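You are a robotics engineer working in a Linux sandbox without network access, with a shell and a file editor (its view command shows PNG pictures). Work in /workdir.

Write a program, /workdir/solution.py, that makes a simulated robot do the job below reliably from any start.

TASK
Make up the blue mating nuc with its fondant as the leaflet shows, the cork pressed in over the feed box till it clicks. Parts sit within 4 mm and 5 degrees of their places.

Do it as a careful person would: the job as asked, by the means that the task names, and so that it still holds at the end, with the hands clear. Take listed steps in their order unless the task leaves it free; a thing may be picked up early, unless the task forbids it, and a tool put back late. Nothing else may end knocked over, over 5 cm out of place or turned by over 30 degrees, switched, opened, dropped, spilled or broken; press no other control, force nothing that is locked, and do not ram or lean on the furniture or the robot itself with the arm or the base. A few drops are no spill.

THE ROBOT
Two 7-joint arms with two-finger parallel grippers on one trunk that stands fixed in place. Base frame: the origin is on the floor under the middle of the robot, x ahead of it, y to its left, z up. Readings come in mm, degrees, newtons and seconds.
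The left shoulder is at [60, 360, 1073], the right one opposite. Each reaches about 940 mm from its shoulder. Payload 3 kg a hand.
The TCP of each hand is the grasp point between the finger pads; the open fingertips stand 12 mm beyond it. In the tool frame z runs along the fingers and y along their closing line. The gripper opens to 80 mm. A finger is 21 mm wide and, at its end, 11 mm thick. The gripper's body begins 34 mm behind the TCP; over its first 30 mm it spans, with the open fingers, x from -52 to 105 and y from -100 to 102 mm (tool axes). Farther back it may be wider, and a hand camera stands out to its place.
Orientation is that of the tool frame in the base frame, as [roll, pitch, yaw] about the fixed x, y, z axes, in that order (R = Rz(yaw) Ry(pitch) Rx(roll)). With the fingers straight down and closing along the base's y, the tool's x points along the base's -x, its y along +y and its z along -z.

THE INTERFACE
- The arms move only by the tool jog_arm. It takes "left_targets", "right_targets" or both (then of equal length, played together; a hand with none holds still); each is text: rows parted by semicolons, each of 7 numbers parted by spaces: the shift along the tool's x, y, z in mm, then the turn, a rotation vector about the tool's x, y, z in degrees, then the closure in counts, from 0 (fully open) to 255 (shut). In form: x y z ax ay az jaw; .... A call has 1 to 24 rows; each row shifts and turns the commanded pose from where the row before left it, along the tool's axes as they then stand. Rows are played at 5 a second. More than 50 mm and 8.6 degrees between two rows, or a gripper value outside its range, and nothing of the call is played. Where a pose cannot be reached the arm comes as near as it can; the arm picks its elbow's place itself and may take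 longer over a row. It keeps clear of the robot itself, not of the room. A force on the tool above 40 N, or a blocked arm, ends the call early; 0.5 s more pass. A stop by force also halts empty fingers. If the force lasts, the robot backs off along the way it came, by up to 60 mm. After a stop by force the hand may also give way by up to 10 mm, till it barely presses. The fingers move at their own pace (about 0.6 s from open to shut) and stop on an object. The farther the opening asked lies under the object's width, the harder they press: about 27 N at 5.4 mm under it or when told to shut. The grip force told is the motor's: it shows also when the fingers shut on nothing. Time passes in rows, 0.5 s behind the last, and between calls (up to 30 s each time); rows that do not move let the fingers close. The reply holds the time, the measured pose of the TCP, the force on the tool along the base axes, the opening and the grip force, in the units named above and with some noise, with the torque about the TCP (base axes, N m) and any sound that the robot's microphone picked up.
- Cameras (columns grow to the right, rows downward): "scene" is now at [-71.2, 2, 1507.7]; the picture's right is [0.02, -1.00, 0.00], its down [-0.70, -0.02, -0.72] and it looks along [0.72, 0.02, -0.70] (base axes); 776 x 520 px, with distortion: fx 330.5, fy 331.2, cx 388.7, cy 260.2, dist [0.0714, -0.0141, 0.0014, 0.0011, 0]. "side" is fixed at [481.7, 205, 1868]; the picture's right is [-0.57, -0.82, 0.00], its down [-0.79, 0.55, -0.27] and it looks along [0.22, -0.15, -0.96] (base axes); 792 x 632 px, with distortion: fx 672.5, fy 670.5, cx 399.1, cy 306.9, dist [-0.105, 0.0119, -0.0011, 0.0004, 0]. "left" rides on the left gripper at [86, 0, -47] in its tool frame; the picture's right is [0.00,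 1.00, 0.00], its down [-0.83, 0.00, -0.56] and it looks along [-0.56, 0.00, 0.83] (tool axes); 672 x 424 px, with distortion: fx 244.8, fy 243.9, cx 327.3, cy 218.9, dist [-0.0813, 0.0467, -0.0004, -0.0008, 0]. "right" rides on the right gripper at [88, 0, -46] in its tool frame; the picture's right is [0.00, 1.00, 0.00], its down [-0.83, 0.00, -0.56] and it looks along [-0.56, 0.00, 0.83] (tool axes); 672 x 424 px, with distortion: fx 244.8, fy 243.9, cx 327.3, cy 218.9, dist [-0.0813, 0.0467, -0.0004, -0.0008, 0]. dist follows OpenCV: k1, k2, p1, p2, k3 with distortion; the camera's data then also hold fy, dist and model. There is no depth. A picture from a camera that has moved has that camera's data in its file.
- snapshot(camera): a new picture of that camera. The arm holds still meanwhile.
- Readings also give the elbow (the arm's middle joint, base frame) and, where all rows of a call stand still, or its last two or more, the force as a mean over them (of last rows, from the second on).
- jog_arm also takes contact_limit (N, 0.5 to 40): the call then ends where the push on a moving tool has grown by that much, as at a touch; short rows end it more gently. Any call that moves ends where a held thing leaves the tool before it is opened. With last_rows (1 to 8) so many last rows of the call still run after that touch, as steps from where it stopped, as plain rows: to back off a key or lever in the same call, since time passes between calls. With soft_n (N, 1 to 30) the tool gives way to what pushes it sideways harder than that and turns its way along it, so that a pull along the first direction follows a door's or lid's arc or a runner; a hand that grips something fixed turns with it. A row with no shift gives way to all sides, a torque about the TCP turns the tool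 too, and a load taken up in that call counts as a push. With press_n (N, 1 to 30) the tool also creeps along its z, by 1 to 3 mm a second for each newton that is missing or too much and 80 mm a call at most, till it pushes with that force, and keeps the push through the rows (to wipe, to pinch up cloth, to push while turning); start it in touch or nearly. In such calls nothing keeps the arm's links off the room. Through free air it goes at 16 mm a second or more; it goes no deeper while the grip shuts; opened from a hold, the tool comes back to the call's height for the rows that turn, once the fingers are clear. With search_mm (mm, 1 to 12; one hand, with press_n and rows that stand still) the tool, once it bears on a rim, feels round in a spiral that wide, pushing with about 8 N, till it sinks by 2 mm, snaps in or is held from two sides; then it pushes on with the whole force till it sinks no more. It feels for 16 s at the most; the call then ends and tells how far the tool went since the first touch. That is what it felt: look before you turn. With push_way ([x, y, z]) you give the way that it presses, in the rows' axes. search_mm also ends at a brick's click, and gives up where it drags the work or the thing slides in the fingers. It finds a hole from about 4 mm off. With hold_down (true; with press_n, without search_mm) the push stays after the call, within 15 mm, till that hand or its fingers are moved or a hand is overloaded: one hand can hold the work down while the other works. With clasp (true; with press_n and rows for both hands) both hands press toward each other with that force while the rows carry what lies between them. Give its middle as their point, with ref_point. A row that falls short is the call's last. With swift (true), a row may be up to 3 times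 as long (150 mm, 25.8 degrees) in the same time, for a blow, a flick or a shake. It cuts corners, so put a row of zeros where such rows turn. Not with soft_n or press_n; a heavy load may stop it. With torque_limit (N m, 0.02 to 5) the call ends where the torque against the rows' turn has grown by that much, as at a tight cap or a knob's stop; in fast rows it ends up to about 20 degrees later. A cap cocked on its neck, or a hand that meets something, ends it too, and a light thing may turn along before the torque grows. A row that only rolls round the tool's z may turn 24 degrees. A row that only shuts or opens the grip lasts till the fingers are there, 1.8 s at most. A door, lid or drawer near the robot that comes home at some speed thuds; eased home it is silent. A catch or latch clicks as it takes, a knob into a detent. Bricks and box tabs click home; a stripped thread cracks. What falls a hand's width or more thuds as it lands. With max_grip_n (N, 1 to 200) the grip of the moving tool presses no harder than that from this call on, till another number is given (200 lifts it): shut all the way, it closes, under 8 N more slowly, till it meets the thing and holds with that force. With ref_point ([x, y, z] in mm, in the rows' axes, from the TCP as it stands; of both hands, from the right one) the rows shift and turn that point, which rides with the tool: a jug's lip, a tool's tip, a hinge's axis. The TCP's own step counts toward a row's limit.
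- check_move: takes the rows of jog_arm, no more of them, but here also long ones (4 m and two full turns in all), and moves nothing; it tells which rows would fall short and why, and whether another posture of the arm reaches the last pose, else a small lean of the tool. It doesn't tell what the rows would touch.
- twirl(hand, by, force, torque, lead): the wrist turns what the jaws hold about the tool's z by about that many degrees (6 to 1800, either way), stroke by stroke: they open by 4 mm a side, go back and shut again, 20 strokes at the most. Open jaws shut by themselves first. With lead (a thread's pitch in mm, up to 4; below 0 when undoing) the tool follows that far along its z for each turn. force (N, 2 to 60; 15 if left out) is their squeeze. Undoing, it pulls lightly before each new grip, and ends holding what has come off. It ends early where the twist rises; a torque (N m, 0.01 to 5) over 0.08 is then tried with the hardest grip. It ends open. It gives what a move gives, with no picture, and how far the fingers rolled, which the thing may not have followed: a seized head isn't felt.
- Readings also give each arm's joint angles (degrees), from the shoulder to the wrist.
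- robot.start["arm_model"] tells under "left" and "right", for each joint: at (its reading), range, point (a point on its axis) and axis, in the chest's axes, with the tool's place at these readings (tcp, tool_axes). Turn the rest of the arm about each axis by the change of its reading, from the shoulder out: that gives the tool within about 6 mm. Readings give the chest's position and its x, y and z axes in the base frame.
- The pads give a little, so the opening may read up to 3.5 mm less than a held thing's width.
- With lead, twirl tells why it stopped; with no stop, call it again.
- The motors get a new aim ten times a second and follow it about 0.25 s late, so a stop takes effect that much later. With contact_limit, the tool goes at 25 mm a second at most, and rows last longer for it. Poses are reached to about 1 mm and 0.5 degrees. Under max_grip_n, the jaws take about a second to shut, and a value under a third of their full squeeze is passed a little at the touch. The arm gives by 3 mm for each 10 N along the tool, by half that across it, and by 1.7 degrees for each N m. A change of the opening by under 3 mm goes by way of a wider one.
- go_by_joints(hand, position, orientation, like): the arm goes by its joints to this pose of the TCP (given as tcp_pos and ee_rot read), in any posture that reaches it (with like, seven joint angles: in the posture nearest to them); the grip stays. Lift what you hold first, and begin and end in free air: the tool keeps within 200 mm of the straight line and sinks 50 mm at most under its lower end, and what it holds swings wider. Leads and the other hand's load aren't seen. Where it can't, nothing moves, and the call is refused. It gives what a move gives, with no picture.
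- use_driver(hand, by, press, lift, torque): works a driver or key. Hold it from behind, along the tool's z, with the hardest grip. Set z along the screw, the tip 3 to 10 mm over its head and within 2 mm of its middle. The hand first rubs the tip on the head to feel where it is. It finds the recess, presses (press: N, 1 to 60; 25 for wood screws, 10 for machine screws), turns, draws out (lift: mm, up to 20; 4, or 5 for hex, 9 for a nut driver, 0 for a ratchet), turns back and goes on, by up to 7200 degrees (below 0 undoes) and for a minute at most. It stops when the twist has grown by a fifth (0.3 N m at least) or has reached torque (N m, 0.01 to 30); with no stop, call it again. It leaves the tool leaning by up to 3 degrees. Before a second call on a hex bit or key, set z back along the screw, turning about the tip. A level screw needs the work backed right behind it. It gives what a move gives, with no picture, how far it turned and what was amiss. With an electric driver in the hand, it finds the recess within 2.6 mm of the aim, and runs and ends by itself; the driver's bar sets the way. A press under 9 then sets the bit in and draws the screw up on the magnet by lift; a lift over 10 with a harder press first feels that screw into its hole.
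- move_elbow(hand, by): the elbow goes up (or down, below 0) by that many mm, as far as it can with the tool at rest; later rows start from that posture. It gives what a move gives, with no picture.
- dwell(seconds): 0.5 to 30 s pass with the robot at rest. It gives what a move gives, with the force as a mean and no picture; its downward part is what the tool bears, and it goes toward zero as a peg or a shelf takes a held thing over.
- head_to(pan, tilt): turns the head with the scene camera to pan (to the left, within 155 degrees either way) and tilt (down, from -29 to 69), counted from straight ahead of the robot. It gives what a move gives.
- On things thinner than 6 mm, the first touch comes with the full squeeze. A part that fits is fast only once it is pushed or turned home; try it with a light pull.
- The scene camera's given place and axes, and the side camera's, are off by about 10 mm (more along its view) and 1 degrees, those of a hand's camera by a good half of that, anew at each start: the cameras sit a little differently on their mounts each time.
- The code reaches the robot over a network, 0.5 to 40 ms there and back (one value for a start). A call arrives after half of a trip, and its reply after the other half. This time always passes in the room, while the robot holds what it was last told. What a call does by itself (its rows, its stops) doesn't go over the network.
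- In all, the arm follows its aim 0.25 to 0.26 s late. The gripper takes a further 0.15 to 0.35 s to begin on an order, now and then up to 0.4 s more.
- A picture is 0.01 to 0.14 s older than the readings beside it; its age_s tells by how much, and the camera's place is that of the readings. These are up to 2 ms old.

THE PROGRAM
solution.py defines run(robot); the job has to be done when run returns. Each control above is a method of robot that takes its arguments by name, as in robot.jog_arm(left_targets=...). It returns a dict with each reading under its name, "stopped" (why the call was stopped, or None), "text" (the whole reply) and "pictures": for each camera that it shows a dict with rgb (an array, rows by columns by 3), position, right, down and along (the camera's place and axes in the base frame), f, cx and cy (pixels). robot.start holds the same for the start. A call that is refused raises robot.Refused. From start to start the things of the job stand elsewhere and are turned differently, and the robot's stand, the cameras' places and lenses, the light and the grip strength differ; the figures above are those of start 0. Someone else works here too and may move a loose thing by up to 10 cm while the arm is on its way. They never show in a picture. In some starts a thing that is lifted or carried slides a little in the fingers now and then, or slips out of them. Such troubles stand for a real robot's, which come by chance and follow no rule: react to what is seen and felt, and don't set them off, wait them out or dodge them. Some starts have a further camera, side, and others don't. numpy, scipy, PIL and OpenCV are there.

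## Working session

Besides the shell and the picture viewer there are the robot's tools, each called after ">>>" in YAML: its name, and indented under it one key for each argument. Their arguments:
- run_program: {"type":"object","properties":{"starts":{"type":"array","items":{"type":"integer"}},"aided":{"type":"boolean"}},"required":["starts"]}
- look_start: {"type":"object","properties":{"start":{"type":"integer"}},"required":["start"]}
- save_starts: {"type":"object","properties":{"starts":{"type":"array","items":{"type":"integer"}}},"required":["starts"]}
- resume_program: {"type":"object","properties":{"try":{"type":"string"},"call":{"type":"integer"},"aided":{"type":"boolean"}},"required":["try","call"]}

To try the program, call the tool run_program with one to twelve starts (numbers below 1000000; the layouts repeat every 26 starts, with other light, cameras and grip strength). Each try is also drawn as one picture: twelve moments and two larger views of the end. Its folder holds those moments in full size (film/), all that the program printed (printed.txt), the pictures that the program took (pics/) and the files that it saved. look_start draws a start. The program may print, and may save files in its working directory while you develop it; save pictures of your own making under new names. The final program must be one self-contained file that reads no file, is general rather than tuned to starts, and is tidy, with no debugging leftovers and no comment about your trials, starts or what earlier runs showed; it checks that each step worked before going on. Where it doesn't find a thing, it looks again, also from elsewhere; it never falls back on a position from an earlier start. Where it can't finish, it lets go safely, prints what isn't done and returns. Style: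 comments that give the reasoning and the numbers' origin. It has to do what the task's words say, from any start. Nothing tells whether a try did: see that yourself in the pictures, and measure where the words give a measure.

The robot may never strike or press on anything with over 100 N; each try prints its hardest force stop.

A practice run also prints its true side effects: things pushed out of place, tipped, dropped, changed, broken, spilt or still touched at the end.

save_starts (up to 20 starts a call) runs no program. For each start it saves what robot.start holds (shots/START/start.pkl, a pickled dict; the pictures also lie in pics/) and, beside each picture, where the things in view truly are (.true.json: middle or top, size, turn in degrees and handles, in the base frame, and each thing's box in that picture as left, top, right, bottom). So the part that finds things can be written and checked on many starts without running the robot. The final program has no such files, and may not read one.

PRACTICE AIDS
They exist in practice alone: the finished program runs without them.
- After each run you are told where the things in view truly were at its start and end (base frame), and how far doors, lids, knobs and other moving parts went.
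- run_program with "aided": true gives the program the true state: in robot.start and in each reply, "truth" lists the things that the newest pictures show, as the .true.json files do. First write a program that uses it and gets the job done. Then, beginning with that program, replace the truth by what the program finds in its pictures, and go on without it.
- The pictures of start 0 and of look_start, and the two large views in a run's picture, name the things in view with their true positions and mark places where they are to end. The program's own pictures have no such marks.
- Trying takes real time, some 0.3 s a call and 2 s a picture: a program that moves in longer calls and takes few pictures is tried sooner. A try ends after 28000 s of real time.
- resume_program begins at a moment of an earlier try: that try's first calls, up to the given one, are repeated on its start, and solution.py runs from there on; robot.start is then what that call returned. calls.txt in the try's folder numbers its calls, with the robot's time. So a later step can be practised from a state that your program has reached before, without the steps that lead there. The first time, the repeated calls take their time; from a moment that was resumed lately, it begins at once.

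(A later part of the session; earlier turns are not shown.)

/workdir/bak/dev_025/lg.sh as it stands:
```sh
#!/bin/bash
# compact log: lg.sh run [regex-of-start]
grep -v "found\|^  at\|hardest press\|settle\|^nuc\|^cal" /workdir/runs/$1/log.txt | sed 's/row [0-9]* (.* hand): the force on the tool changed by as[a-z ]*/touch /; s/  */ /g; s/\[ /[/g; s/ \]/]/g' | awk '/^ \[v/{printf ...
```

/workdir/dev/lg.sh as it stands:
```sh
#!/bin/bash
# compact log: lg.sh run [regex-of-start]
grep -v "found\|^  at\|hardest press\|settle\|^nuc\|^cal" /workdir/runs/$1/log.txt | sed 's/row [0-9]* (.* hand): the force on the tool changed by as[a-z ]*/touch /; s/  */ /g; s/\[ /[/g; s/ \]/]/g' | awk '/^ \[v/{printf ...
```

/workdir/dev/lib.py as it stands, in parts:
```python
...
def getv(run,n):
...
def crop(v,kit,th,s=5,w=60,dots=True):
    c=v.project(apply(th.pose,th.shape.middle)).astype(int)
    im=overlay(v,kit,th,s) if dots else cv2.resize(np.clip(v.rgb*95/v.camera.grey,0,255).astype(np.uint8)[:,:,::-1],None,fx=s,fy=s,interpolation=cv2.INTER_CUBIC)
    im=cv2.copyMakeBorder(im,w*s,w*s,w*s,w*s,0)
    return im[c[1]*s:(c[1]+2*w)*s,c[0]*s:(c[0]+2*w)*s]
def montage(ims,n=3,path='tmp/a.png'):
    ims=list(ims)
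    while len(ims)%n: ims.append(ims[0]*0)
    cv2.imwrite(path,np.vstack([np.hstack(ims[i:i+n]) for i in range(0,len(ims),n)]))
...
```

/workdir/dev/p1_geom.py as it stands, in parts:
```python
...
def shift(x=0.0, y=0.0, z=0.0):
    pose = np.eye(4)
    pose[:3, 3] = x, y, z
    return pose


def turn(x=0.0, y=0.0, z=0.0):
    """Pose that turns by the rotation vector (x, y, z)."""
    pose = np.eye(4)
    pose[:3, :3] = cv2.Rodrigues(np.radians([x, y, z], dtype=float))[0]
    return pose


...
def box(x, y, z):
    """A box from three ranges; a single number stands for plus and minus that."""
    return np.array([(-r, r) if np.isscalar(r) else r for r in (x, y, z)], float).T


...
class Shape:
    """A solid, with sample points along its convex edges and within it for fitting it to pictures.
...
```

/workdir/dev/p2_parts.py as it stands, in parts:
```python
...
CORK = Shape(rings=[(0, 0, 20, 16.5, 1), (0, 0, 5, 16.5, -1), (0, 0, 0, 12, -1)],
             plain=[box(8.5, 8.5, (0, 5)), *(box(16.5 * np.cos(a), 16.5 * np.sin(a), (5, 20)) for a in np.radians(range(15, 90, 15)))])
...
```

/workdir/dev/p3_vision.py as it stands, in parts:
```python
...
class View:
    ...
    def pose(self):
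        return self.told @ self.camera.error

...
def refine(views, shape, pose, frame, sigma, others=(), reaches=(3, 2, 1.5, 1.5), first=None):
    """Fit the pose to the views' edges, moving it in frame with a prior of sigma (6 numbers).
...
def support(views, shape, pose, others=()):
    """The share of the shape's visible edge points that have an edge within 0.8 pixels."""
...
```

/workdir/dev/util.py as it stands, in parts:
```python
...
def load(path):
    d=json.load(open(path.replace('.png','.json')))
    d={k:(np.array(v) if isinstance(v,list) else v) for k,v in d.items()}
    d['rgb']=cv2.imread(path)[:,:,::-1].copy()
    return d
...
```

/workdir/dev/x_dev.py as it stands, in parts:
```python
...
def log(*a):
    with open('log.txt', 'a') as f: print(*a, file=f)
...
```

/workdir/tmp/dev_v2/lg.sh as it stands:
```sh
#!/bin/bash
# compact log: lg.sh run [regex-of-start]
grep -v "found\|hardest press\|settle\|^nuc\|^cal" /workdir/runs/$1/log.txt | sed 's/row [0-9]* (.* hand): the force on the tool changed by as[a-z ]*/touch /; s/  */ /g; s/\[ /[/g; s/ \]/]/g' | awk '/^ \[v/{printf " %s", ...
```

```bash
cd /workdir; for s in 153 163; do echo; echo "== $s"; bash dev/lg.sh 032_start$s | grep -v "see \|fits\|down\|shifted" | cut -c1-140; done
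```

```text
== 153
 [v1]
STEP entrance gate t 43.8
 plan left [835.2 -2.2 847. 0. 25. -194.] open 19 price 9.4 [v2]
 grip 1.8 3 39.2 [0.5, -0.3, -0.5]
DROPPED entrance gate [646.1 558.7 883.1]
TROUBLE entrance gate scripted drop t 105.8 [v4]
 fallen (array([707.7, 517.9, 742.9]), array([-100. , -0.6, -0.9])) 0.98
 fallen (array([707.1, 518.9, 741.7]), array([100. , 0.7, -0.])) 0.92
 plan left [740.3 492.8 752.2 0.4 -0. -38.1] open 72.0 price 11.2 [v6] [v7]
 grip 55.0 56.0 39.3 [-0.5, -1.0, 2.5]
 taker right [585.7 -32.4 1065.5 38.8 -38.4 14.9] price 1.9
 held [-0.3 0.2 0.6 0. 0.7 0.7] 0.86 [v8]
 taker right [585.8 -33.2 1063.5 38.2 -38.8 14.6] price 1.9
 grip 1.9 3 38.8 [0.1, 0.2, -0.1]
 held [0.1 0.1 -0. 0. -0.2 0.5] 0.79
 placed [-1.9 -0.1 0.1 -0. -0. -0.2] 0.57 [v10]
STEP feed box t 220.7
 plan right [585.9 -268. 832. 0. 0. 114.6] open 18.5 price 3.0 [v11]
 grip 2.4 2.5 39.2 [0.0, -0.3, -0.2]
DROPPED feed box [465.1 -500.8 884.1]
TROUBLE feed box scripted drop t 256.3
 elbow [-36. -7. 43. 131. -0. 20. -171.]
 elbow [-36. -7. 43. 131. -0. 20. -171.] [v13]
 fallen (array([615.2, -500.4, 790.3]), array([0.8, -100. , 1.3])) 1.0
 fallen (array([615.3, -502.4, 789.6]), array([-0.8, 0.6, 100.])) 0.78
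 plan right [584.4 -492.9 831.8 0.5 -0.3 72.5] open 18.5 price 3.0 [v15] [v16]
 grip 2.4 2.5 38.6 [1.0, -0.1, 0.7]
 held [0. -0.1 -0.3 -0.5 0.3 0.2] 0.69
 STOP right touch [644. -81.3 843.7] goal [639.3 -82.1 844.] [0.7, 0.3, -0.6]
 placed [0.3 -0.4 0.1 -0.3 -0.2 -0.9] 0.73 [v18]
STEP fondant block t 343.7
 plan right [609.9 -383. 823. 0. 0. -43.1] open 58 price 0.0 [v19]
 grip 41.8 42 39.2 [-0.3, -0.1, -0.5]
DROPPED fondant block [524.1 -274.1 890.]
TROUBLE fondant block scripted drop t 378.1
 elbow [-34. -7. 41. 132. -1. 20. -171.]
 elbow [-34. -7. 41. 132. -1. 20. -171.] [v21]
 fallen (array([629.6, -380.3, 764.2]), array([1.1, 100. , 0.7])) 0.99
 fallen (array([630.1, -381.8, 761.1]), array([-0.6, -100. , -0.2])) 0.88
 plan right [599.9 -351.1 765.7 0.4 60.1 134.8] open 66.4 price 13.5 [v23] [v24]
 grip 51.6 50.4 39.0 [0.0, -0.3, 0.4]
 held [-0.8 0.7 -0.4 -0.3 -0.4 -1.6] 0.83
 placed [-0.2 -27. -0.1 -0.3 0.1 -1.2] 0.39 [v26]
 slide right [-0.4 27.2 1.2] [638.9 -113.6 853.9 0.3 -0.1 86.4]
 STOP right touch [639.1 -113.8 854.] goal [639.1 -114.8 846.6] [-0.1, 0.3, 0.0]
 placed [1. 1.1 -0. -0. 0.3 -0.3] 0.64 [v27]
STEP fondant block t 491.2
 plan right [727.5 -303.6 823. 0. 0. 28.4] open 58 price 8.6 [v28]
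 grip 41.8 42 39.1 [0.4, 0.2, -0.6]
DROPPED fondant block [599.5 -405.8 894.7]
TROUBLE fondant block scripted drop t 518.1
 elbow [-32. -7. 39. 131. -1. 20. -170.]
 elbow [-32. -7. 39. 131. -1. 20. -170.] [v30]
 fallen (array([600. , -359.9, 771.7]), array([99.9, 1.3, 3.5])) 0.91
 fallen (array([599.4, -361.9, 766.4]), array([-100. , -0.1, -1.])) 0.85
 plan right [599.7 -400.6 772. -0. 60.6 -89.7] open 58 price 12.9 [v32] [v33]
 grip 41.8 42 39.1 [0.2, 0.0, 0.6]
 held [-1.3 -0.4 1. -1.3 0.4 -0.2] 0.69
 placed [0.5 -1.2 0. -0. -0. -0.9] 0.72 [v35]
STEP fondant block t 609.5
 placed [-0. 0.9 -0.1 -0.3 0. -0.5] 0.87 [v36]

== 163
 [v1]
STEP entrance gate t 42.7
 plan left [830.4 29.2 847.1 -0. 25. -161.] open 19 price 9.9 [v2]
 grip 2.2 3 33.5 [0.1, 0.1, -0.2]
DROPPED entrance gate [583.7 569.7 884.5]
TROUBLE entrance gate scripted drop t 107.0 [v4]
 fallen (array([647.2, 594.7, 742.3]), array([-100. , 0.7, -0.3])) 0.99
 fallen (array([646.9, 594.1, 742.6]), array([-100. , -0.4, -0.1])) 0.97
 plan left [660.2 598.9 753.2 -0.2 0. -160.] open 72.0 price 10.8 [v6] [v7]
 grip 54.9 56.0 33.8 [-0.3, 0.0, 0.2]
 taker right [591.8 -22.3 1057.6 43.3 -35.7 6.5] price 3.3
 held [-0.4 0.3 0.6 0. 0.1 0.1] 0.91 [v8]
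 taker right [589.9 -24.5 1056.9 43.3 -35.8 6.6] price 3.3
 grip 2.4 3 33.9 [1.3, -0.9, 0.1]
 held [0.6 0.4 -0.4 -0. 0.4 -0.8] 0.9
 placed [1.2 -1.5 -0.1 0. -0. -0.3] 0.85 [v10]
STEP feed box t 226.8
 plan right [629.9 -186.3 832. 0. 0. 3.] open 18.5 price 4.5 [v11]
 grip 2.5 2.5 34.1 [0.1, -0.3, 0.4]
DROPPED feed box [514.5 -127.8 922.5]
TROUBLE feed box scripted drop t 261.1
 elbow [44. -6. -37. 130. -20. 22. -157.]
 elbow [44. -6. -37. 130. -20. 22. -157.] [v13]
 fallen (array([678.1, -157.5, 791.]), array([0.7, 0.1, 100.])) 0.78
 fallen (array([678.1, -160. , 789.1]), array([0.5, -0. , 100.])) 0.84
 plan right [672.8 -192.5 831. -0.3 0. 170.7] open 14.5 price 4.8 [v15] [v16]
 grip 2.4 2.5 33.9 [-0.2, -0.6, 0.1]
 held [-0.2 0.5 -0.6 -0.2 -0.2 -0.2] 0.81
 STOP right touch [651.1 -10.4 843.8] goal [652. -11.3 842.7] [-0.5, -0.2, 0.6]
 placed [0.8 -0.5 -0.6 -0.3 -0.1 -0.2] 0.81 [v18]
STEP fondant block t 358.3
 plan right [667. -248.6 823. 0. 0. 17.7] open 58 price 0.1 [v19]
 grip 42.0 42 34.2 [0.0, 0.2, -0.4]
 HEARD 386.9 ['heard: thud, thud'] thud, thud
DROPPED fondant block [624. -374. 894.8]
TROUBLE fondant block scripted drop t 386.9
 elbow [43. -6. -35. 131. -21. 22. -156.]
 elbow [43. -6. -35. 131. -21. 22. -156.] [v21]
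 fallen (array([639.9, -408.7, 764.7]), array([-100. , -0.2, 1.1])) 0.94
 fallen (array([639.7, -409.4, 765.2]), array([-100. , -1.5, 0.5])) 0.86
 plan right [657.2 -443.8 771.3 -1.1 59.7 -63.7] open 58 price 5.0 [v23] [v24]
 grip 41.7 42 33.8 [-1.3, -0.1, -0.8]
 held [1.1 0.4 -0.7 -0.8 -0.9 -0.9] 0.83
 placed [-3.2 22.6 0. -0. 0. -2.] 0.79 [v26]
 slide right [4. -22.5 2.] [650.6 -46.1 854. -0. 0. 85.3]
 STOP right touch [650.1 -46.3 854.] goal [651.3 -45.5 849.9] [-0.7, -0.2, 0.5]
 placed [1.5 0.1 -0.1 0. 0.2 -0.4] 0.68 [v27]
STEP fondant block t 486.2
 plan right [645.2 -319.6 823. 0. 0. 100.9] open 58 price 8.6 [v28]
 grip 41.7 42 34.1 [0.3, 0.2, 0.7]
DROPPED fondant block [524. -173.9 889.9]
TROUBLE fondant block scripted drop t 512.2
 elbow [74. -12. -65. 130. -35. 25. -146.]
 elbow [48. -7. -41. 131. -22. 22. -155.] [v30]
 fallen (array([594.9, -245.2, 782.2]), array([-0.5, 0.6, 100.])) 0.88
 fallen (array([595. , -245.8, 782.1]), array([-0.3, -0.6, 100.])) 0.82
 plan right [595.1 -246. 822.4 0.3 -0.2 37.1] open 58 price 8.6 [v32] [v33]
 grip 42.0 42 34.1 [-0.3, -0.3, -0.4]
 held [-1.7 -0.3 -0.4 -0.6 1.4 -1.] 0.77
 placed [-2.2 2.2 0.1 0. -0. 0.6] 0.72 [v35]
 slide right [2.1 -2.2 -0.6] [628.6 -39.4 854.1 -0. 0. 87.9]
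 STOP right touch [628.6 -38.4 854.] goal [628.3 -39. 850.2] [-0.4, -0.4, -0.8]
 placed [-0.9 1.1 0.1 -0. -0.3 -0.] 0.74 [v36]
STEP fondant block t 601.9
 placed [1.1 0. -0.2 0.1 0.3 -0.1] 0.69 [v37]
```

```bash
cd /workdir; for s in 151 155; do echo; echo "== $s"; bash dev/lg.sh 032_start$s | grep -v "see \|fits\|down\|shifted\|elbow" | sed 's/array//g' | cut -c1-130; done
```

```text
== 151
 [v1]
STEP comb frame t 43.0
 plan left [661.2 291.1 856. 0. 0. -166.5] open 28 price 2.5 [v2]
 grip 19.2 20 35.5 [-0.5, -0.3, 0.0]
DROPPED comb frame [487.3 599.5 889.4]
TROUBLE comb frame scripted drop t 112.0 [v4]
 fallen (([543.2, 609.8, 750.3]), ([-100. , -0.5, 0.7])) 0.92
 fallen (([542. , 608.9, 750.6]), ([100. , 0.1, -0.8])) 0.9
 plan left [585.7 612.6 764.9 0.4 0. -85.] open 22.0 price 7.5 [v6] [v7]
 STOP left touch [585.6 612.3 771.8] goal [586.7 612.2 765.2] [-1.4, 0.1, 0.3]
TROUBLE comb frame the fingers met something t 179.4
 fallen (([543.6, 608.7, 752.]), ([100. , 0.2, 0.2])) 0.91
 fallen (([541.7, 608.9, 750.8]), ([100. , 0.1, -0.9])) 0.88
 plan left [585.4 612.6 765.1 -0.5 -0. 95.] open 22.0 price 7.5 [v10] [v11]
 STOP left touch [584. 613.7 771.9] goal [585.3 613.7 764.5] [-0.7, -0.5, 0.3]
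TROUBLE comb frame the fingers met something t 241.3 [v12]
 fallen (([543.6, 607.9, 753.]), ([-100. , 0.1, -0.2])) 0.92
 HEARD 270.8 ['left hand out of reach, approached as far as the arm can: row 6 (row 6: joint 3, 7 at its end (1 is at the shoulder
 short [76.8 142.3 -32.1 1. 3.2 -0.6] [149.3, 7.8, -159.1, 145.0, 23.7, 15.5, -209.9]
 HEARD 271.8 ['left hand out of reach, approached as far as the arm can: row 2 (row 2: joint 3, 7 at its end (1 is at the shoulder
 HEARD 272.4 ['left hand out of reach, approached as far as the arm can: row 1 (row 1: joint 3, 7 at its end (1 is at the shoulder
 short [45.8 143. -44.5 2.1 2.6 -0.9] [153.7, 13.0, -163.6, 150.9, 23.1, 15.2, -208.9]
TROUBLE comb frame the arm does not get there t 274.3 [v13]
 fallen (([543.2, 608.9, 751.5]), ([-100. , -0.5, 0.6])) 0.93
 HEARD 299.5 ['left hand out of reach, approached as far as the arm can: row 6 (row 6: joint 3, 7 at its end (1 is at the shoulder
 short [81.3 144.6 -36.8 0.7 3.6 -0.] [152.5, 8.2, -162.2, 144.7, 23.2, 15.8, -209.9]
 HEARD 300.4 ['left hand out of reach, approached as far as the arm can: row 2 (row 2: joint 3, 7 at its end (1 is at the shoulder
 HEARD 301.1 ['left hand out of reach, approached as far as the arm can: row 1 (row 1: joint 3, 7 at its end (1 is at the shoulder
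 short [43. 148.1 -51.4 2. 2.5 -0.5] [153.4, 14.9, -163.0, 151.7, 23.7, 16.3, -209.5]
TROUBLE comb frame the arm does not get there t 302.2 [v14]
 fallen (([543.2, 609.1, 751.5]), ([-100. , -0.2, 0.5])) 0.91
 HEARD 327.2 ['left hand out of reach, approached as far as the arm can: row 6 (row 6: joint 3, 7 at its end (1 is at the shoulder
 short [80. 150.1 -35.6 0.7 3.3 -0.4] [153.2, 8.3, -162.4, 145.1, 22.3, 15.8, -208.2]
 HEARD 328.1 ['left hand out of reach, approached as far as the arm can: row 2 (row 2: joint 3, 7 at its end (1 is at the shoulder
 HEARD 328.8 ['left hand out of reach, approached as far as the arm can: row 1 (row 1: joint 3, 7 at its end (1 is at the shoulder
 short [47. 148.6 -46.5 1.6 2.6 -1.1] [153.5, 13.5, -162.9, 150.8, 24.2, 15.8, -209.3]
TROUBLE comb frame the arm does not get there t 330.7 [v15]
 fallen (([543.7, 608. , 752.4]), ([-100. , -0.1, -0.2])) 0.92
 HEARD 353.8 ['left hand out of reach, approached as far as the arm can: row 6 (row 6: joint 3, 7 at its end (1 is at the shoulder
 short [80.4 148.1 -36.5 0.8 3.7 -0.3] [153.3, 8.3, -162.5, 145.1, 22.6, 15.3, -208.6]
 HEARD 356.0 ['left hand out of reach, approached as far as the arm can: row 1 (row 1: joint 3, 7 at its end (1 is at the shoulder
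 short [37.6 160.8 -57.8 1.5 3.1 -0.6] [154.7, 17.1, -162.6, 153.4, 25.8, 16.3, -209.6]
TROUBLE comb frame the arm does not get there t 357.1 [v16]
 fallen (([544. , 606.9, 754.2]), ([-100. , 0.3, -0.2])) 0.93
 HEARD 384.1 ['left hand out of reach, approached as far as the arm can: row 6 (row 6: joint 3, 7 at its end (1 is at the shoulder
 short [82. 147. -37.3 0.5 3.7 -0.4] [151.3, 8.4, -160.4, 144.7, 24.0, 15.9, -209.7]
 HEARD 384.9 ['left hand out of reach, approached as far as the arm can: row 2 (row 2: joint 3, 7 at its end (1 is at the shoulder
 HEARD 385.7 ['left hand out of reach, approached as far as the arm can: row 1 (row 1: joint 3, 7 at its end (1 is at the shoulder
 short [42.2 149.7 -53. 1.8 2.6 -0.9] [153.2, 15.3, -162.3, 151.9, 24.3, 16.4, -209.1]
TROUBLE comb frame the arm does not get there t 386.8
GAVE UP comb frame the arm does not get there
STEP comb frame t 386.8
 plan left [629.6 422.3 856. 0. 0. 13.5] open 28 price 2.5 [v17]
 grip 19.4 20 35.6 [-0.2, 0.3, -0.4]
DROPPED comb frame [638.8 600.6 888.6]
TROUBLE comb frame scripted drop t 417.0
 fallen (([653.2, 620. , 750.2]), ([-100. , -0.9, 1.4])) 0.88
 fallen (([652.2, 618.2, 750.6]), ([100. , -1.1, 0.2])) 0.88
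 plan left [695.6 610.6 764.5 0.1 0.6 79.8] open 22.0 price 7.5
 STOP left touch [696.3 609. 772.2] goal [697.1 610.5 764.7] [0.6, 0.2, -0.3]
TROUBLE comb frame the fingers met something t 477.1
 fallen (([653. , 620.1, 749.9]), ([-99.9, -1.4, 3.8])) 0.9
 fallen (([652.3, 618.2, 750.8]), ([-100. , 0.3, -0.5])) 0.91
 plan left [695.5 610.4 765. 0.3 -0.2 -100.2] open 22.0 price 7.5
 STOP left touch [695.3 610.9 772.1] goal [695.6 611.5 767.1] [-0.3, 0.4, -0.4]
TROUBLE comb frame the fingers met something t 534.2
 fallen (([654.1, 619.3, 751.1]), ([-100. , -0.7, 1.5])) 0.88
 fallen (([652.8, 618.4, 750.6]), ([100. , -1.3, -0.7])) 0.86
 plan left [696.1 610.8 764.9 0.4 -0.8 -100.2] open 22.0 price 7.5 [v29] [v30]
 STOP left touch [696.6 610.7 772.2] goal [697. 612.1 766.7] [0.1, 0.7, 0.1]
TROUBLE comb frame the fingers met something t 587.6
 fallen (([655.3, 619.5, 751.9]), ([100. , 0.4, 1.3])) 0.89
 fallen (([653.8, 619.2, 751.2]), ([-100. , -0.2, -0.1])) 0.87
 plan left [697.1 611.4 765.2 -0. -0.1 79.8] open 22.0 price 7.5 [v33] [v34]
 STOP left touch [698. 611.1 772.] goal [695.9 611.4 764.3] [0.7, 0.2, -0.9]
TROUBLE comb frame the fingers met something t 639.2 [v35]
 fallen (([543. , 608.7, 751.5]), ([-100. , -0.2, 0.8])) 0.9
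 fallen (([541.5, 608.3, 751.]), ([-100. , -0.2, -0.4])) 0.89
 plan left [586.3 600.6 765.1 -0.2 -0.1 94.9] open 22.0 price 7.6 [v37] [v38]
 STOP left touch [585.3 600.1 772.] goal [582.9 601.6 767.3] [0.3, 0.7, -0.1]
TROUBLE comb frame the fingers met something t 697.9 [v39]
 fallen (([654.9, 619.6, 751.2]), ([-100. , -0.6, 1.1])) 0.9
 fallen (([653.9, 619.2, 751.]), ([100. , 0.3, -0.5])) 0.91
 plan left [699.2 622.7 765.3 -0.3 -0.2 79.8] open 22.0 price 7.6
 STOP left touch [698. 621.4 772.] goal [698.1 622.4 766.3] [-0.7, 0.1, 0.9]
TROUBLE comb frame the fingers met something t 760.5
 fallen (([542.9, 608.8, 751.9]), ([-100. , -0.3, 0.5])) 0.89
 fallen (([541.4, 608.2, 750.3]), ([-100. , 0.8, -1.3])) 0.86
 plan left [586. 600.7 765. 0.8 -0.5 -85.] open 22.0 price 7.6 [v45] [v46]
 STOP left touch [586.5 601.2 772.4] goal [587.1 602.9 765.9] [-0.4, 0.8, 0.6]
TROUBLE comb frame the fingers met something t 813.0
GAVE UP comb frame the fingers met something
STEP inner cover t 813.0
 plan right [831.1 -350.6 759. -0. -5. -0.4] open 26 price 4.5 [v47]
 grip 9.1 10 36.1 [0.7, -0.8, 0.6]
 held [-0.4 0.3 0.1 0.3 -0.4 -0.1] 0.89
 STOP right touch [639.5 -67.5 879.3] goal [638.4 -67.4 874.5] [0.6, -0.7, -0.2]
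 placed [0.9 0.6 0.4 -0.1 -0. -0.3] 0.88 [v50]
STEP cork t 840.7
 plan right [607.5 -305.4 759. 0. 0. 95.] open 49 price 0.0 [v51]
 grip 32.6 33 36.1 [0.3, -0.2, 0.5]
 HEARD 865.7 ['heard: thud'] thud
DROPPED cork [641.7 -306.5 914.6]
TROUBLE cork scripted drop t 867.6
 fallen (([541.2, -401.7, 749.5]), ([3.4, -0.5, 99.9])) 0.87
 fallen (([539.5, -404.7, 743.2]), ([-2.7, -0.3, 100.])) 0.74
 plan right [539.3 -404.5 752.2 0.2 1.6 145.6] open 49 price 0.0 [v55] [v56]
 grip 33.0 33 35.9 [0.4, -0.7, 3.1]
 held [-0.1 0.1 -18.6 0. -0. 0.] 0.11
 placed [1.2 0.3 -0.1 -0.1 -0.1 0.] 0.63 [v58]
 STOP right touch [646. -18.8 897.2] goal [646.3 -20. 887.1] [0.1, 0.0, 0.5]
 pressed 3.9 [-0.4, -1.0, 30.4] 0
 placed [0.6 -0.5 -0.2 0. -0. 0.] 0.62 [v59]
STEP inner cover t 951.9
 placed [0.7 -0.9 0. -0.1 0.1 -1.2] 0.98 [v60]
 slide right [-0.7 0.9 1.2] [608.2 53.2 877.1 0.1 0.1 -4.8]
 STOP right touch [607.7 54.3 876.8] goal [607.5 53.7 873.] [0.7, 0.1, -0.5]
 placed [0.4 -0.3 0.1 -0. -0. -1.1] 0.97 [v61]
 slide right [-0.4 0.3 1.1] [608.8 53.4 877.2 -0. 0. -4.6]
 STOP right touch [609.6 53.2 876.9] goal [610.6 53.6 872.2] [0.1, 0.6, 0.5]
 placed [0.4 -0.2 0.2 -0.1 -0.1 -1.1] 0.96 [v62]
 slide right [-0.4 0.2 1.1] [608.9 53.5 877.2 -0.1 0.1 -4.7]
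 STOP right touch [608.9 53.4 876.9] goal [608.5 52.8 871.3] [-0.2, 0.6, 0.6]
 placed [0.4 -0.5 0.1 -0.1 -0.1 -1.1] 0.95 [v63]
 slide right [-0.4 0.5 1.1] [608.6 53.5 877.2 -0.1 0.1 -4.6]
 STOP right touch [608. 54.7 877.] goal [607.8 53.2 872.] [-0.9, -0.3, 0.9]
 placed [0.4 -0.5 0.1 -0.1 0.1 -1.] 0.95 [v64]
STEP roof t 1017.5
 plan left [840.4 293.4 790. 0. 0. -89.8] open 36 price 4.5 [v65]
 grip 19.3 20 35.7 [-0.9, 0.5, 0.3]
DROPPED roof [838.7 374.6 950.5]
TROUBLE roof scripted drop t 1051.6
 fallen (([843.9, 237.5, 782.4]), ([10.5, -0.3, 99.5])) 0.69
 fallen (([843.3, 237.3, 781.9]), ([-10.7, 0.2, 99.4])) 0.77
 plan left [843.3 239.6 802.8 -0.1 -6.1 -90.3] open 36 price 5.1 [v69] [v70]
 grip 19.8 20 36.1 [-0.2, -0.3, -0.2]
 held [-0.1 0.6 0.4 -0. 0.8 0.] 0.85
 STOP left touch [650.9 50.3 904.8] goal [650.3 51.9 897.7] [0.1, -0.2, -1.5]
 placed [0.4 0.6 2.1 -0.1 1. -0.] 0.82 [v72]

== 155
 [v1]
STEP comb frame t 42.9
 plan left [618.2 277.6 856. 0. 0. -3.2] open 28 price 2.5 [v2]
 grip 19.4 20 24.5 [-0.6, -0.1, 0.4]
 HEARD 106.4 ['heard: thud'] thud
DROPPED comb frame [488. 599.3 888.2]
TROUBLE comb frame scripted drop t 108.3
 fallen (([697. , 825.4, 764.2]), ([-85.4, 51.5, 6.9])) 0.48
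 fallen (([691.2, 873.6, 753.1]), ([-99.9, 4.8, 0.])) 0.22
 fallen (([691.4, 875.1, 748.1]), ([-99.9, -4.3, -1.2])) 0.23
 fallen (([689. , 875.8, 749.8]), ([-99.7, 2.9, -6.8])) 0.26
TROUBLE comb frame the comb frame is not to be seen t 279.7 [v5]
 fallen (([691.8, 821.2, 767.5]), ([-84.7, -53. , 3.9])) 0.47
 fallen (([691.7, 874.6, 750.1]), ([-100. , 0.6, -0.7])) 0.19
 fallen (([691.4, 874.5, 751.6]), ([-99.9, 0.5, -4.7])) 0.22
 fallen (([690.5, 876.1, 746.7]), ([-99.9, 3.1, 3.9])) 0.26
TROUBLE comb frame the comb frame is not to be seen t 466.0 [v6]
 fallen (([696.5, 831.3, 764.7]), ([-89.1, 45.1, 5.])) 0.45
 fallen (([689.7, 874.3, 750.9]), ([100. , 2.8, 1.])) 0.2
 fallen (([688.1, 873.9, 751.5]), ([-99.9, -2.2, 3.2])) 0.22
 fallen (([685.7, 873.7, 752.6]), ([-100. , -1.6, 2.6])) 0.26
TROUBLE comb frame the comb frame is not to be seen t 625.6 [v7]
 fallen (([696.6, 827.3, 762.3]), ([-85.6, 51.2, 7.9])) 0.49
 fallen (([691.9, 873.1, 750.1]), ([100. , 1.7, -0.2])) 0.21
 fallen (([686.8, 874.8, 749.2]), ([99.9, -3.4, -3.1])) 0.23
 fallen (([689.4, 875.9, 749.8]), ([99.3, 4.6, 11.1])) 0.27
TROUBLE comb frame the comb frame is not to be seen t 785.9 [v8]
 fallen (([691.1, 812.5, 773.2]), ([-85.4, -51.8, 3.7])) 0.45
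 fallen (([690.4, 873.5, 755.7]), ([99.4, -9.5, 4.5])) 0.22
 fallen (([685.8, 873.6, 753.2]), ([-99.9, -1.2, 3.7])) 0.25
 fallen (([688.2, 874.7, 751.6]), ([99.7, -1.6, -7.4])) 0.26
TROUBLE comb frame the comb frame is not to be seen t 929.4 [v9]
 fallen (([696.9, 832.1, 768.4]), ([-92.6, 37. , 7.8])) 0.45
 fallen (([691.1, 873.8, 752.1]), ([-99.9, 3.6, -0.6])) 0.21
 fallen (([690.9, 873.8, 752.3]), ([100. , -2.8, -1.5])) 0.24
 fallen (([689.1, 876.8, 748.9]), ([99.5, -4.3, -8.7])) 0.27
TROUBLE comb frame the comb frame is not to be seen t 1071.0 [v10]
 fallen (([692. , 826.3, 774.1]), ([-83.7, -54.7, 2.5])) 0.52
 fallen (([691.4, 874.2, 751.]), ([-100. , 1.9, -1.8])) 0.19
 fallen (([691.2, 874.2, 751.7]), ([99.9, -2.6, -2.2])) 0.23
 fallen (([686.9, 874.3, 751.9]), ([-100. , -2.6, 1.7])) 0.25
TROUBLE comb frame the comb frame is not to be seen t 1213.2
GAVE UP comb frame the comb frame is not to be seen
STEP comb frame t 1213.2
 plan left [620.7 322.6 856. 0. 0. -3.4] open 28 price 2.5 [v11]
 grip 19.3 20 23.8 [0.4, -0.7, 0.4]
DROPPED comb frame [536.5 599.8 890.3]
TROUBLE comb frame scripted drop t 1237.2 [v13]
 fallen (([594.7, 597. , 750.9]), ([-100. , -0.3, 0.9])) 0.91
 fallen (([592.6, 596.2, 751.1]), ([-100. , 0. , -0.1])) 0.79
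 plan left [635.8 588.1 765.1 0.1 -0. -100.5] open 22.0 price 7.5
 STOP left touch [637.1 587.3 772.] goal [634.4 588.3 764.8] [0.3, 0.7, -0.1]
TROUBLE comb frame the fingers met something t 1297.2 [v17]
 fallen (([594.4, 597.1, 750.3]), ([-100. , 0. , 1.3])) 0.91
 HEARD 1318.6 ['left hand out of reach, approached as far as the arm can: row 6 (row 6: joint 3, 7 at its end (1 is at the shoulde
 short [49.3 115.7 -39.4 0.5 2.7 -0.5] [144.4, 3.0, -155.8, 140.3, 21.6, 16.1, -209.9]
 HEARD 1319.5 ['left hand out of reach, approached as far as the arm can: row 1 (row 1: joint 3, 7 at its end (1 is at the shoulde
 HEARD 1320.2 ['left hand out of reach, approached as far as the arm can: row 1 (row 1: joint 3, 7 at its end (1 is at the shoulde
 short [23.4 112.7 -47. 1.9 1.8 -0.8] [148.8, 6.5, -160.9, 144.8, 20.7, 15.7, -209.1]
 HEARD 1321.1 ['left hand out of reach, approached as far as the arm can: row 2 (row 2: joint 3, 7 at its end (1 is at the shoulde
TROUBLE comb frame the arm does not get there t 1321.1 [v18]
 fallen (([594.7, 596.1, 750.5]), ([100. , -0.1, 1.1])) 0.9
 HEARD 1341.7 ['left hand out of reach, approached as far as the arm can: row 6 (row 6: joint 3, 7 at its end (1 is at the shoulde
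 short [50.2 114.6 -38.3 0.7 2.7 -0.2] [143.8, 2.6, -155.2, 140.1, 20.6, 16.0, -209.3]
 HEARD 1342.8 ['left hand out of reach, approached as far as the arm can: row 2 (row 2: joint 3, 7 at its end (1 is at the shoulde
 HEARD 1343.5 ['left hand out of reach, approached as far as the arm can: row 1 (row 1: joint 3, 7 at its end (1 is at the shoulde
 short [16.6 116.4 -50.3 2.1 1.6 -0.7] [149.0, 8.0, -160.6, 146.3, 21.0, 15.6, -209.0]
TROUBLE comb frame the arm does not get there t 1344.8 [v19]
 fallen (([595.1, 595.6, 751.9]), ([-100. , 0.3, 0.6])) 0.91
 HEARD 1366.6 ['left hand out of reach, approached as far as the arm can: row 6 (row 6: joint 3, 7 at its end (1 is at the shoulde
 short [50.6 110. -34.7 0.7 2.3 -0.5] [152.2, 1.6, -164.1, 139.5, 19.0, 15.9, -208.3]
 HEARD 1367.3 ['left hand out of reach, approached as far as the arm can: row 1 (row 1: joint 3, 7 at its end (1 is at the shoulde
 HEARD 1368.0 ['left hand out of reach, approached as far as the arm can: row 1 (row 1: joint 3, 7 at its end (1 is at the shoulde
 short [21.8 108.2 -44.3 1.9 1.8 -1.] [150.4, 5.9, -162.8, 144.8, 20.8, 15.2, -209.5]
 HEARD 1369.0 ['left hand out of reach, approached as far as the arm can: row 2 (row 2: joint 3, 7 at its end (1 is at the shoulde
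TROUBLE comb frame the arm does not get there t 1369.0 [v20]
 fallen (([595.1, 596.3, 751.1]), ([100. , -0. , 0.5])) 0.93
 HEARD 1389.2 ['left hand out of reach, approached as far as the arm can: row 6 (row 6: joint 3, 7 at its end (1 is at the shoulde
 short [45.7 109.3 -36. 1.1 2.5 -0.1] [147.1, 2.3, -159.1, 140.5, 20.0, 15.3, -209.5]
 HEARD 1390.3 ['left hand out of reach, approached as far as the arm can: row 2 (row 2: joint 3, 7 at its end (1 is at the shoulde
 HEARD 1391.0 ['left hand out of reach, approached as far as the arm can: row 1 (row 1: joint 3, 7 at its end (1 is at the shoulde
 short [13.9 111.1 -47.5 1.9 1.6 -0.7] [150.4, 7.3, -162.6, 146.2, 21.2, 15.2, -209.9]
TROUBLE comb frame the arm does not get there t 1392.3 [v21]
 fallen (([595.1, 596.9, 750.3]), ([100. , 0.1, 0.8])) 0.91
 HEARD 1410.8 ['left hand out of reach, approached as far as the arm can: row 6 (row 6: joint 3, 7 at its end (1 is at the shoulde
 short [48.1 112.1 -36.5 0.8 2.6 -0.4] [141.0, 2.4, -152.7, 140.1, 21.1, 15.7, -209.9]
 HEARD 1412.0 ['left hand out of reach, approached as far as the arm can: row 2 (row 2: joint 3, 7 at its end (1 is at the shoulde
 HEARD 1412.7 ['left hand out of reach, approached as far as the arm can: row 1 (row 1: joint 3, 7 at its end (1 is at the shoulde
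 short [14.1 114.4 -49.1 2.3 1.7 -0.9] [149.4, 7.7, -161.3, 146.5, 20.8, 15.0, -209.0]
 HEARD 1413.4 ['left hand out of reach, approached as far as the arm can: row 1 (row 1: joint 3, 7 at its end (1 is at the shoulde
TROUBLE comb frame the arm does not get there t 1413.4 [v22]
 fallen (([594.9, 596.5, 750.8]), ([100. , -0. , 0.8])) 0.92
 HEARD 1433.8 ['left hand out of reach, approached as far as the arm can: row 6 (row 6: joint 3, 7 at its end (1 is at the shoulde
 short [50.2 115.2 -35.6 0.7 2.6 -0.1] [142.2, 2.2, -153.6, 140.0, 20.3, 15.5, -209.1]
 HEARD 1434.9 ['left hand out of reach, approached as far as the arm can: row 2 (row 2: joint 3, 7 at its end (1 is at the shoulde
 HEARD 1435.8 ['left hand out of reach, approached as far as the arm can: row 1 (row 1: joint 3, 7 at its end (1 is at the shoulde
 short [16.5 116.3 -47.9 2.2 1.8 -0.7] [151.6, 7.3, -163.3, 146.3, 19.8, 14.8, -208.2]
TROUBLE comb frame the arm does not get there t 1437.1
GAVE UP comb frame the arm does not get there
STEP inner cover t 1437.1
 plan right [763.8 -144.2 759. 0. 0. 97.5] open 26 price 2.7 [v23]
 grip 9.8 10 24.2 [0.5, 0.7, -0.6]
 held [-1. -0.1 -0.2 -0. -0.4 0.3] 0.94
 STOP right touch [564.3 120.3 878.5] goal [563.5 120.2 876.5] [0.3, -1.3, 1.4]
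 placed [1. 0.3 0.3 -0.2 -0.1 0.1] 0.96 [v26]
STEP cork t 1470.3
 plan right [687.1 -149.7 759. 0. 0. 115.] open 49 price 3.0 [v27]
 grip 33.0 33 23.8 [0.4, 0.5, 0.5]
 HEARD 1499.2 ['heard: thud'] thud
DROPPED cork [699.2 -208.7 914.7]
TROUBLE cork scripted drop t 1501.1
 HEARD 1508.5 ['right hand out of reach, approached as far as the arm can: row 12 (row 12: the arm is stretched; short by 4.0 mm a
 short [-23. -60.1 63.5 -58.7 -7.4 83.7] [16.5, 28.8, 5.1, 81.3, -24.9, 93.0, -54.2] [v29]
 fallen (([693.4, -115. , 755.3]), ([-1.9, 0.5, 100.])) 1.0
 fallen (([692.6, -112.3, 744.8]), ([2.8, 0.1, 100.])) 0.88
TROUBLE cork no hand gets at the cork t 1538.5 [v31]
 fallen (([693.4, -113.3, 749.6]), ([-2. , 0.4, 100.])) 1.0
 fallen (([692.2, -112.1, 745.1]), ([3.2, 0.4, 99.9])) 0.94
 plan right [693.4 -116.5 757.3 0.2 -21.9 104.7] open 49 price 9.2 [v33] [v34]
 grip 32.5 33 23.6 [-0.3, 0.0, 0.8]
 held [0. 0.1 -0.4 0. -0. -0.] 0.38
 STOP right touch [643.5 -22.2 882.7] goal [644.1 -23.6 882.2] [0.6, -0.2, 1.1]
 placed [0.8 -1.5 0.1 -0.3 0.1 0.] 0.61 [v36]
 STOP right touch [639.4 -23.1 896.8] goal [638.8 -23.1 888.5] [0.1, 1.1, -0.4]
 pressed 3.9 [-1.4, -1.3, 30.0] 0
 placed [-0.7 -2.5 0.1 -0.2 0.1 -0.] 0.61 [v37]
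STEP inner cover t 1646.2
 placed [0.9 2. -0.3 -0.3 -0.1 0.1] 0.93 [v38]
 slide right [-0.9 -1.9 -0.1] [593.5 42.9 877. -0.1 0.3 3.3]
 STOP right touch [594.4 43.1 876.9] goal [594.5 43.6 870.6] [-0.1, -0.2, -0.3]
 placed [0.8 0.9 0.3 -0.1 -0.1 0.1] 0.96 [v39]
STEP roof t 1672.3
 plan left [821.6 314.4 790. 0. 0. -89.4] open 36 price 0.4
 grip 19.8 20 24.0 [-0.2, 0.2, 0.9]
DROPPED roof [823. 396.1 950.7]
TROUBLE roof scripted drop t 1708.8 [v42]
 fallen (([822.7, 249.7, 777.]), ([-12.2, -4.9, 99.1])) 0.67
 fallen (([819.9, 251.5, 781.8]), ([-10.4, 0.2, 99.5])) 0.75
 plan left [820.1 253.7 802.7 -0.1 -6. -93.2] open 36 price 1.3
 grip 20.0 20 23.9 [0.2, 1.2, 1.4]
 held [-0.2 0.2 -0.1 -0.2 0.2 0.] 0.72
 STOP left touch [632.4 46.4 904.7] goal [630.2 48.8 900.6] [0.3, 0.1, -1.2]
 placed [-2.9 -0.3 0.8 -0.5 0.2 0.5] 0.64 [v47]
```

```bash
cd /workdir; export OMP_NUM_THREADS=1; ls runs/032_start151/*fallen* runs/032_start155/*fallen* | tr '\n' ' '; cat > tmp/d2.py <<'E'
exec(open('dev/lib.py').read())
ims=[]
for run,n in (('032_start151',54),('032_start155',32),('032_start151',59)):
    V,kit,th=getv(run,n); print(len(V),th.name)
    for v in V[-3:]: ims.append(crop(v,kit,th,6,28,False))
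V,kit,th=getv('032_start151',5); print(th.name)
ims.append(crop(V[-3],kit,th,2,84,False));ims.append(crop(V[-2],kit,th,2,84,False))
montage(ims,5)
E
python3 tmp/d2.py
```

```text
runs/032_start151/v005_fallen.pkl runs/032_start151/v009_fallen.pkl runs/032_start151/v020_fallen.pkl runs/032_start151/v024_fallen.pkl runs/032_start151/v028_fallen.pkl runs/032_start151/v032_fallen.pkl runs/032_start151/v036_fallen.pkl runs/032_start151/v040_fallen.pkl runs/032_start151/v044_fallen.pkl runs/032_start151/v054_fallen.pkl runs/032_start151/v068_fallen.pkl runs/032_start155/v014_fallen.pkl runs/032_start155/v030_fallen.pkl runs/032_start155/v032_fallen.pkl runs/032_start155/v043_fallen.pkl 5 cork
5 cork
2 cork
comb frame
```

View /workdir/tmp/a.png

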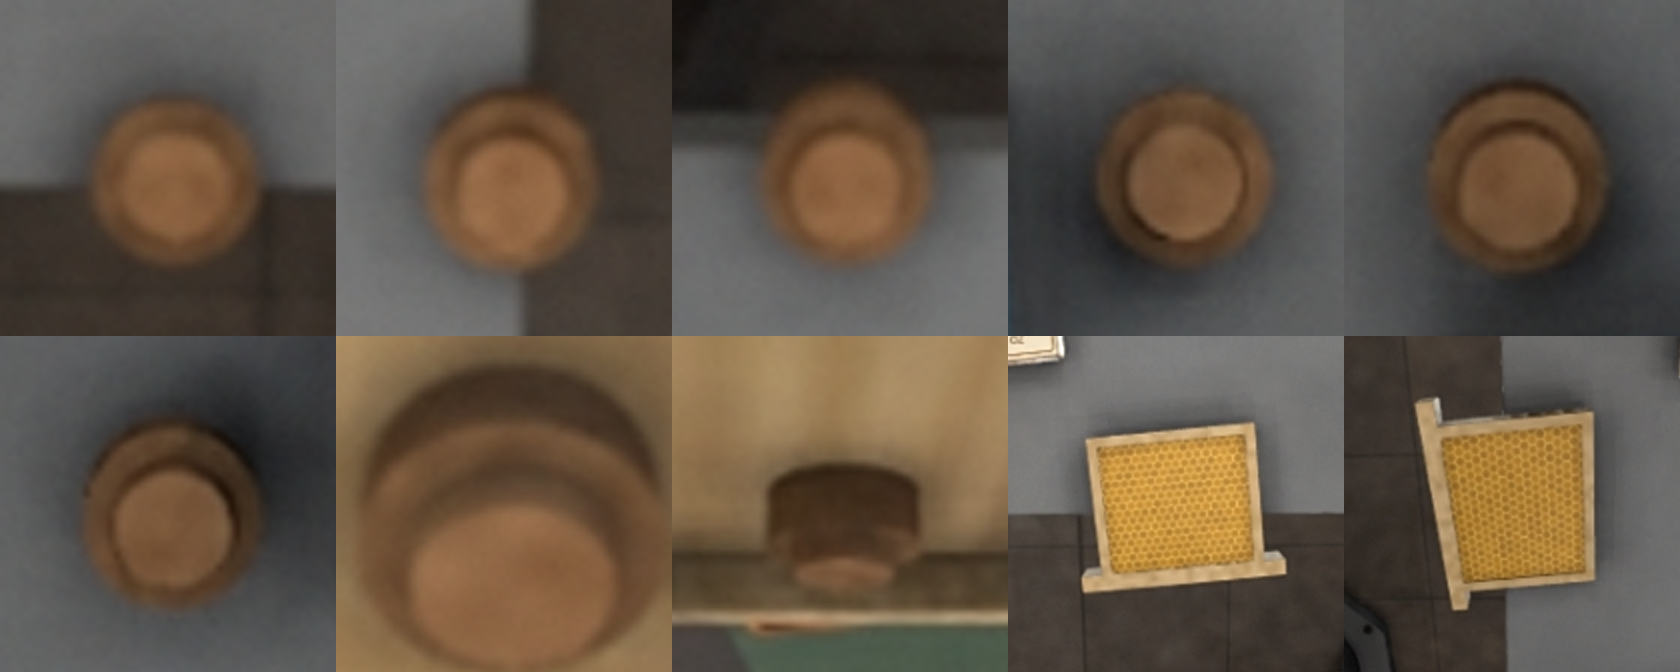

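```bash
cd /workdir; export OMP_NUM_THREADS=1; cat > tmp/d3.py <<'E'
exec(open('dev/lib.py').read())
np.set_printoptions(suppress=True,precision=1)
for run,n in (('032_start151',54),('032_start155',32)):
    V,kit,th=getv(run,n); V=V[-3:]
    p0=shift(th.pose[0,3],th.pose[1,3],760)@turn(x=180)
    for r in (10,10.5,11,11.5,12):
        S=Shape(rings=[(0,0,20,16.5,1),(0,0,5,16.5,-1),(0,0,0,r,-1)],plain=[box(7,7,(0,5)),*CORK.boxes[1:]])
        p=refine(V,S,p0,p0,[3,3,3,0,0,0],(),(3,2,1.5,1.5))
        R=Shape(rings=[(0,0,0,r,-1)],plain=[box(7,7,(0.1,5))])
        print(run,r,p[:3,3],round(support(V,S,p),2),round(support(V,R,p),2), 'upright was',round(support(V,CORK,th.pose),2))
V,kit,th=getv('032_start151',5); V=V[-3:]
for d in (1,4,6,7,8,9):
    S=Shape([box((d-0.5,d),44,(6,84)),box((-d,-d+.5),44,(6,84))])
    print(d,round(support(V,S,th.pose),2))
E
python3 tmp/d3.py
```

```text
032_start151 10 [ 539.  -405.1  760.6] 0.81 0.78 upright was 0.76
032_start151 10.5 [ 539.  -404.9  759.3] 0.88 0.97 upright was 0.76
032_start151 11 [ 539.  -404.9  759.7] 0.89 0.98 upright was 0.76
032_start151 11.5 [ 539.2 -405.   760.3] 0.69 0.49 upright was 0.76
032_start151 12 [ 539.3 -405.1  760.2] 0.54 0.15 upright was 0.76
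032_start155 10 [ 692.2 -112.5  760.4] 0.89 0.8 upright was 0.95
032_start155 10.5 [ 692.2 -112.4  759.8] 0.96 1.0 upright was 0.95
032_start155 11 [ 692.3 -112.4  759.4] 0.96 1.0 upright was 0.95
032_start155 11.5 [ 692.2 -112.7  759.5] 0.83 0.69 upright was 0.95
032_start155 12 [ 692.2 -112.8  758.5] 0.77 0.62 upright was 0.95
1 0.46
4 0.61
6 0.68
7 0.69
8 0.78
9 0.86
```

```bash
cd /workdir; grep -h "pressed" runs/02[45]_*/log.txt | awk '{printf "%s/%s ", $2,$NF}'; echo; grep -h "heard\|HEARD" runs/02[45]_*/log.txt | sed 's/.*\] //' | sort | uniq -c | sort -rn | head; python3 - <<'E'
import pickle
s=pickle.load(open('/workdir/shots/0/start.pkl','rb'))
for k,v in s['arm_model']['left'].items(): print(k, v if k!='joints' else [(j['at'],j['range']) for j in v])
E
```

```text
-0.8/1 -1.1/1 -1.0/1 -1.0/1 -1.3/1 -0.9/1 -1.3/1 -0.8/1 -1.0/1 -1.7/1 -1.2/1 -1.1/1 -1.0/1 -0.9/1 -0.9/1 -0.9/1 -1.2/1 -0.8/1 -1.0/1 -1.4/1 -0.7/1 -0.8/1 -1.1/1 
     23 snap
      2 None
      1 thud
at [5.55, -25.83, 7.94, 140.3, 3.79, 65.36, 11.12]
range [[-164.0, 164.0], [-99.0, 99.0], [-164.0, 164.0], [6.0, 174.0], [-164.0, 164.0], [-33.0, 179.0], [-209.0, 119.0]]
point [[60.0, 360.0, 0.0], [60.0, 360.0, 0.0], [-77.0, 373.3, 284.4], [-4.9, 354.9, 320.0], [370.2, 275.6, 234.8], [370.2, 275.6, 234.8], [456.5, 258.6, 127.8]]
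axis [[0.0, 0.0, -1.0], [0.0967, 0.9953, 0.0], [0.4337, -0.0421, -0.9001], [0.2195, 0.9738, 0.0601], [-0.8919, 0.1753, 0.4169], [0.1928, 0.9812, 0.0], [0.0, 0.0, 1.0]]
slides [False, False, False, False, False, False, False]
tcp [456.5, 258.6, 27.8]
tool_axes [[-1.0, 0.0, 0.0], [0.0, 1.0, 0.0], [0.0, 0.0, -1.0]]
```

```bash
cd /workdir; python3 - <<'E'
import glob,re,numpy as np
for pat in ('runs/02[45]_*','runs/032_*'):
    Q=[]
    for f in glob.glob(pat+'/log.txt'):
        for l in open(f):
            if l.startswith('  at '):
                Q.append([float(x) for x in re.findall(r'\[(.*?)\]',l)[1].split()])
    Q=np.array(Q); print(len(Q), np.histogram(np.abs(Q[:,2]),[0,30,45,60,75,90,120,180])[0], Q.min(0),Q.max(0))
E
grep -B6 -m1 "short" runs/032_start151/log.txt | cut -c1-150
```

```text
1795 [1562  180   50    2    1    0    0] [ -38.  -10.  -75.   39.  -51.    3. -184.] [100.  70.  38. 141.  52.  98. 104.]
669 [320 107  55  37  41  25  84] [-118.  -81. -164.   30. -149.  -32. -210.] [164.  76. 126. 158. 127. 126. 109.]
  found fondant block [ 716.2 -213.1   67.9] 0.81
  found fondant block [ 735.5 -421.   166.2] 0.84
  found cork [ 607.5 -305.7   20. ] 0.79
   [v12]
  fallen (array([543.6, 607.9, 753. ]), array([-100. ,    0.1,   -0.2])) 0.92
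  at right 268.9 [ 620. -660. 1060.    0.    0.   90.] [ -12.   16.  -19.   99.    6.   65. -122.]
  HEARD 270.8 ['left hand out of reach, approached as far as the arm can: row 6 (row 6: joint 3, 7 at its end (1 is at the shoulder); short by 35.0 mm
```

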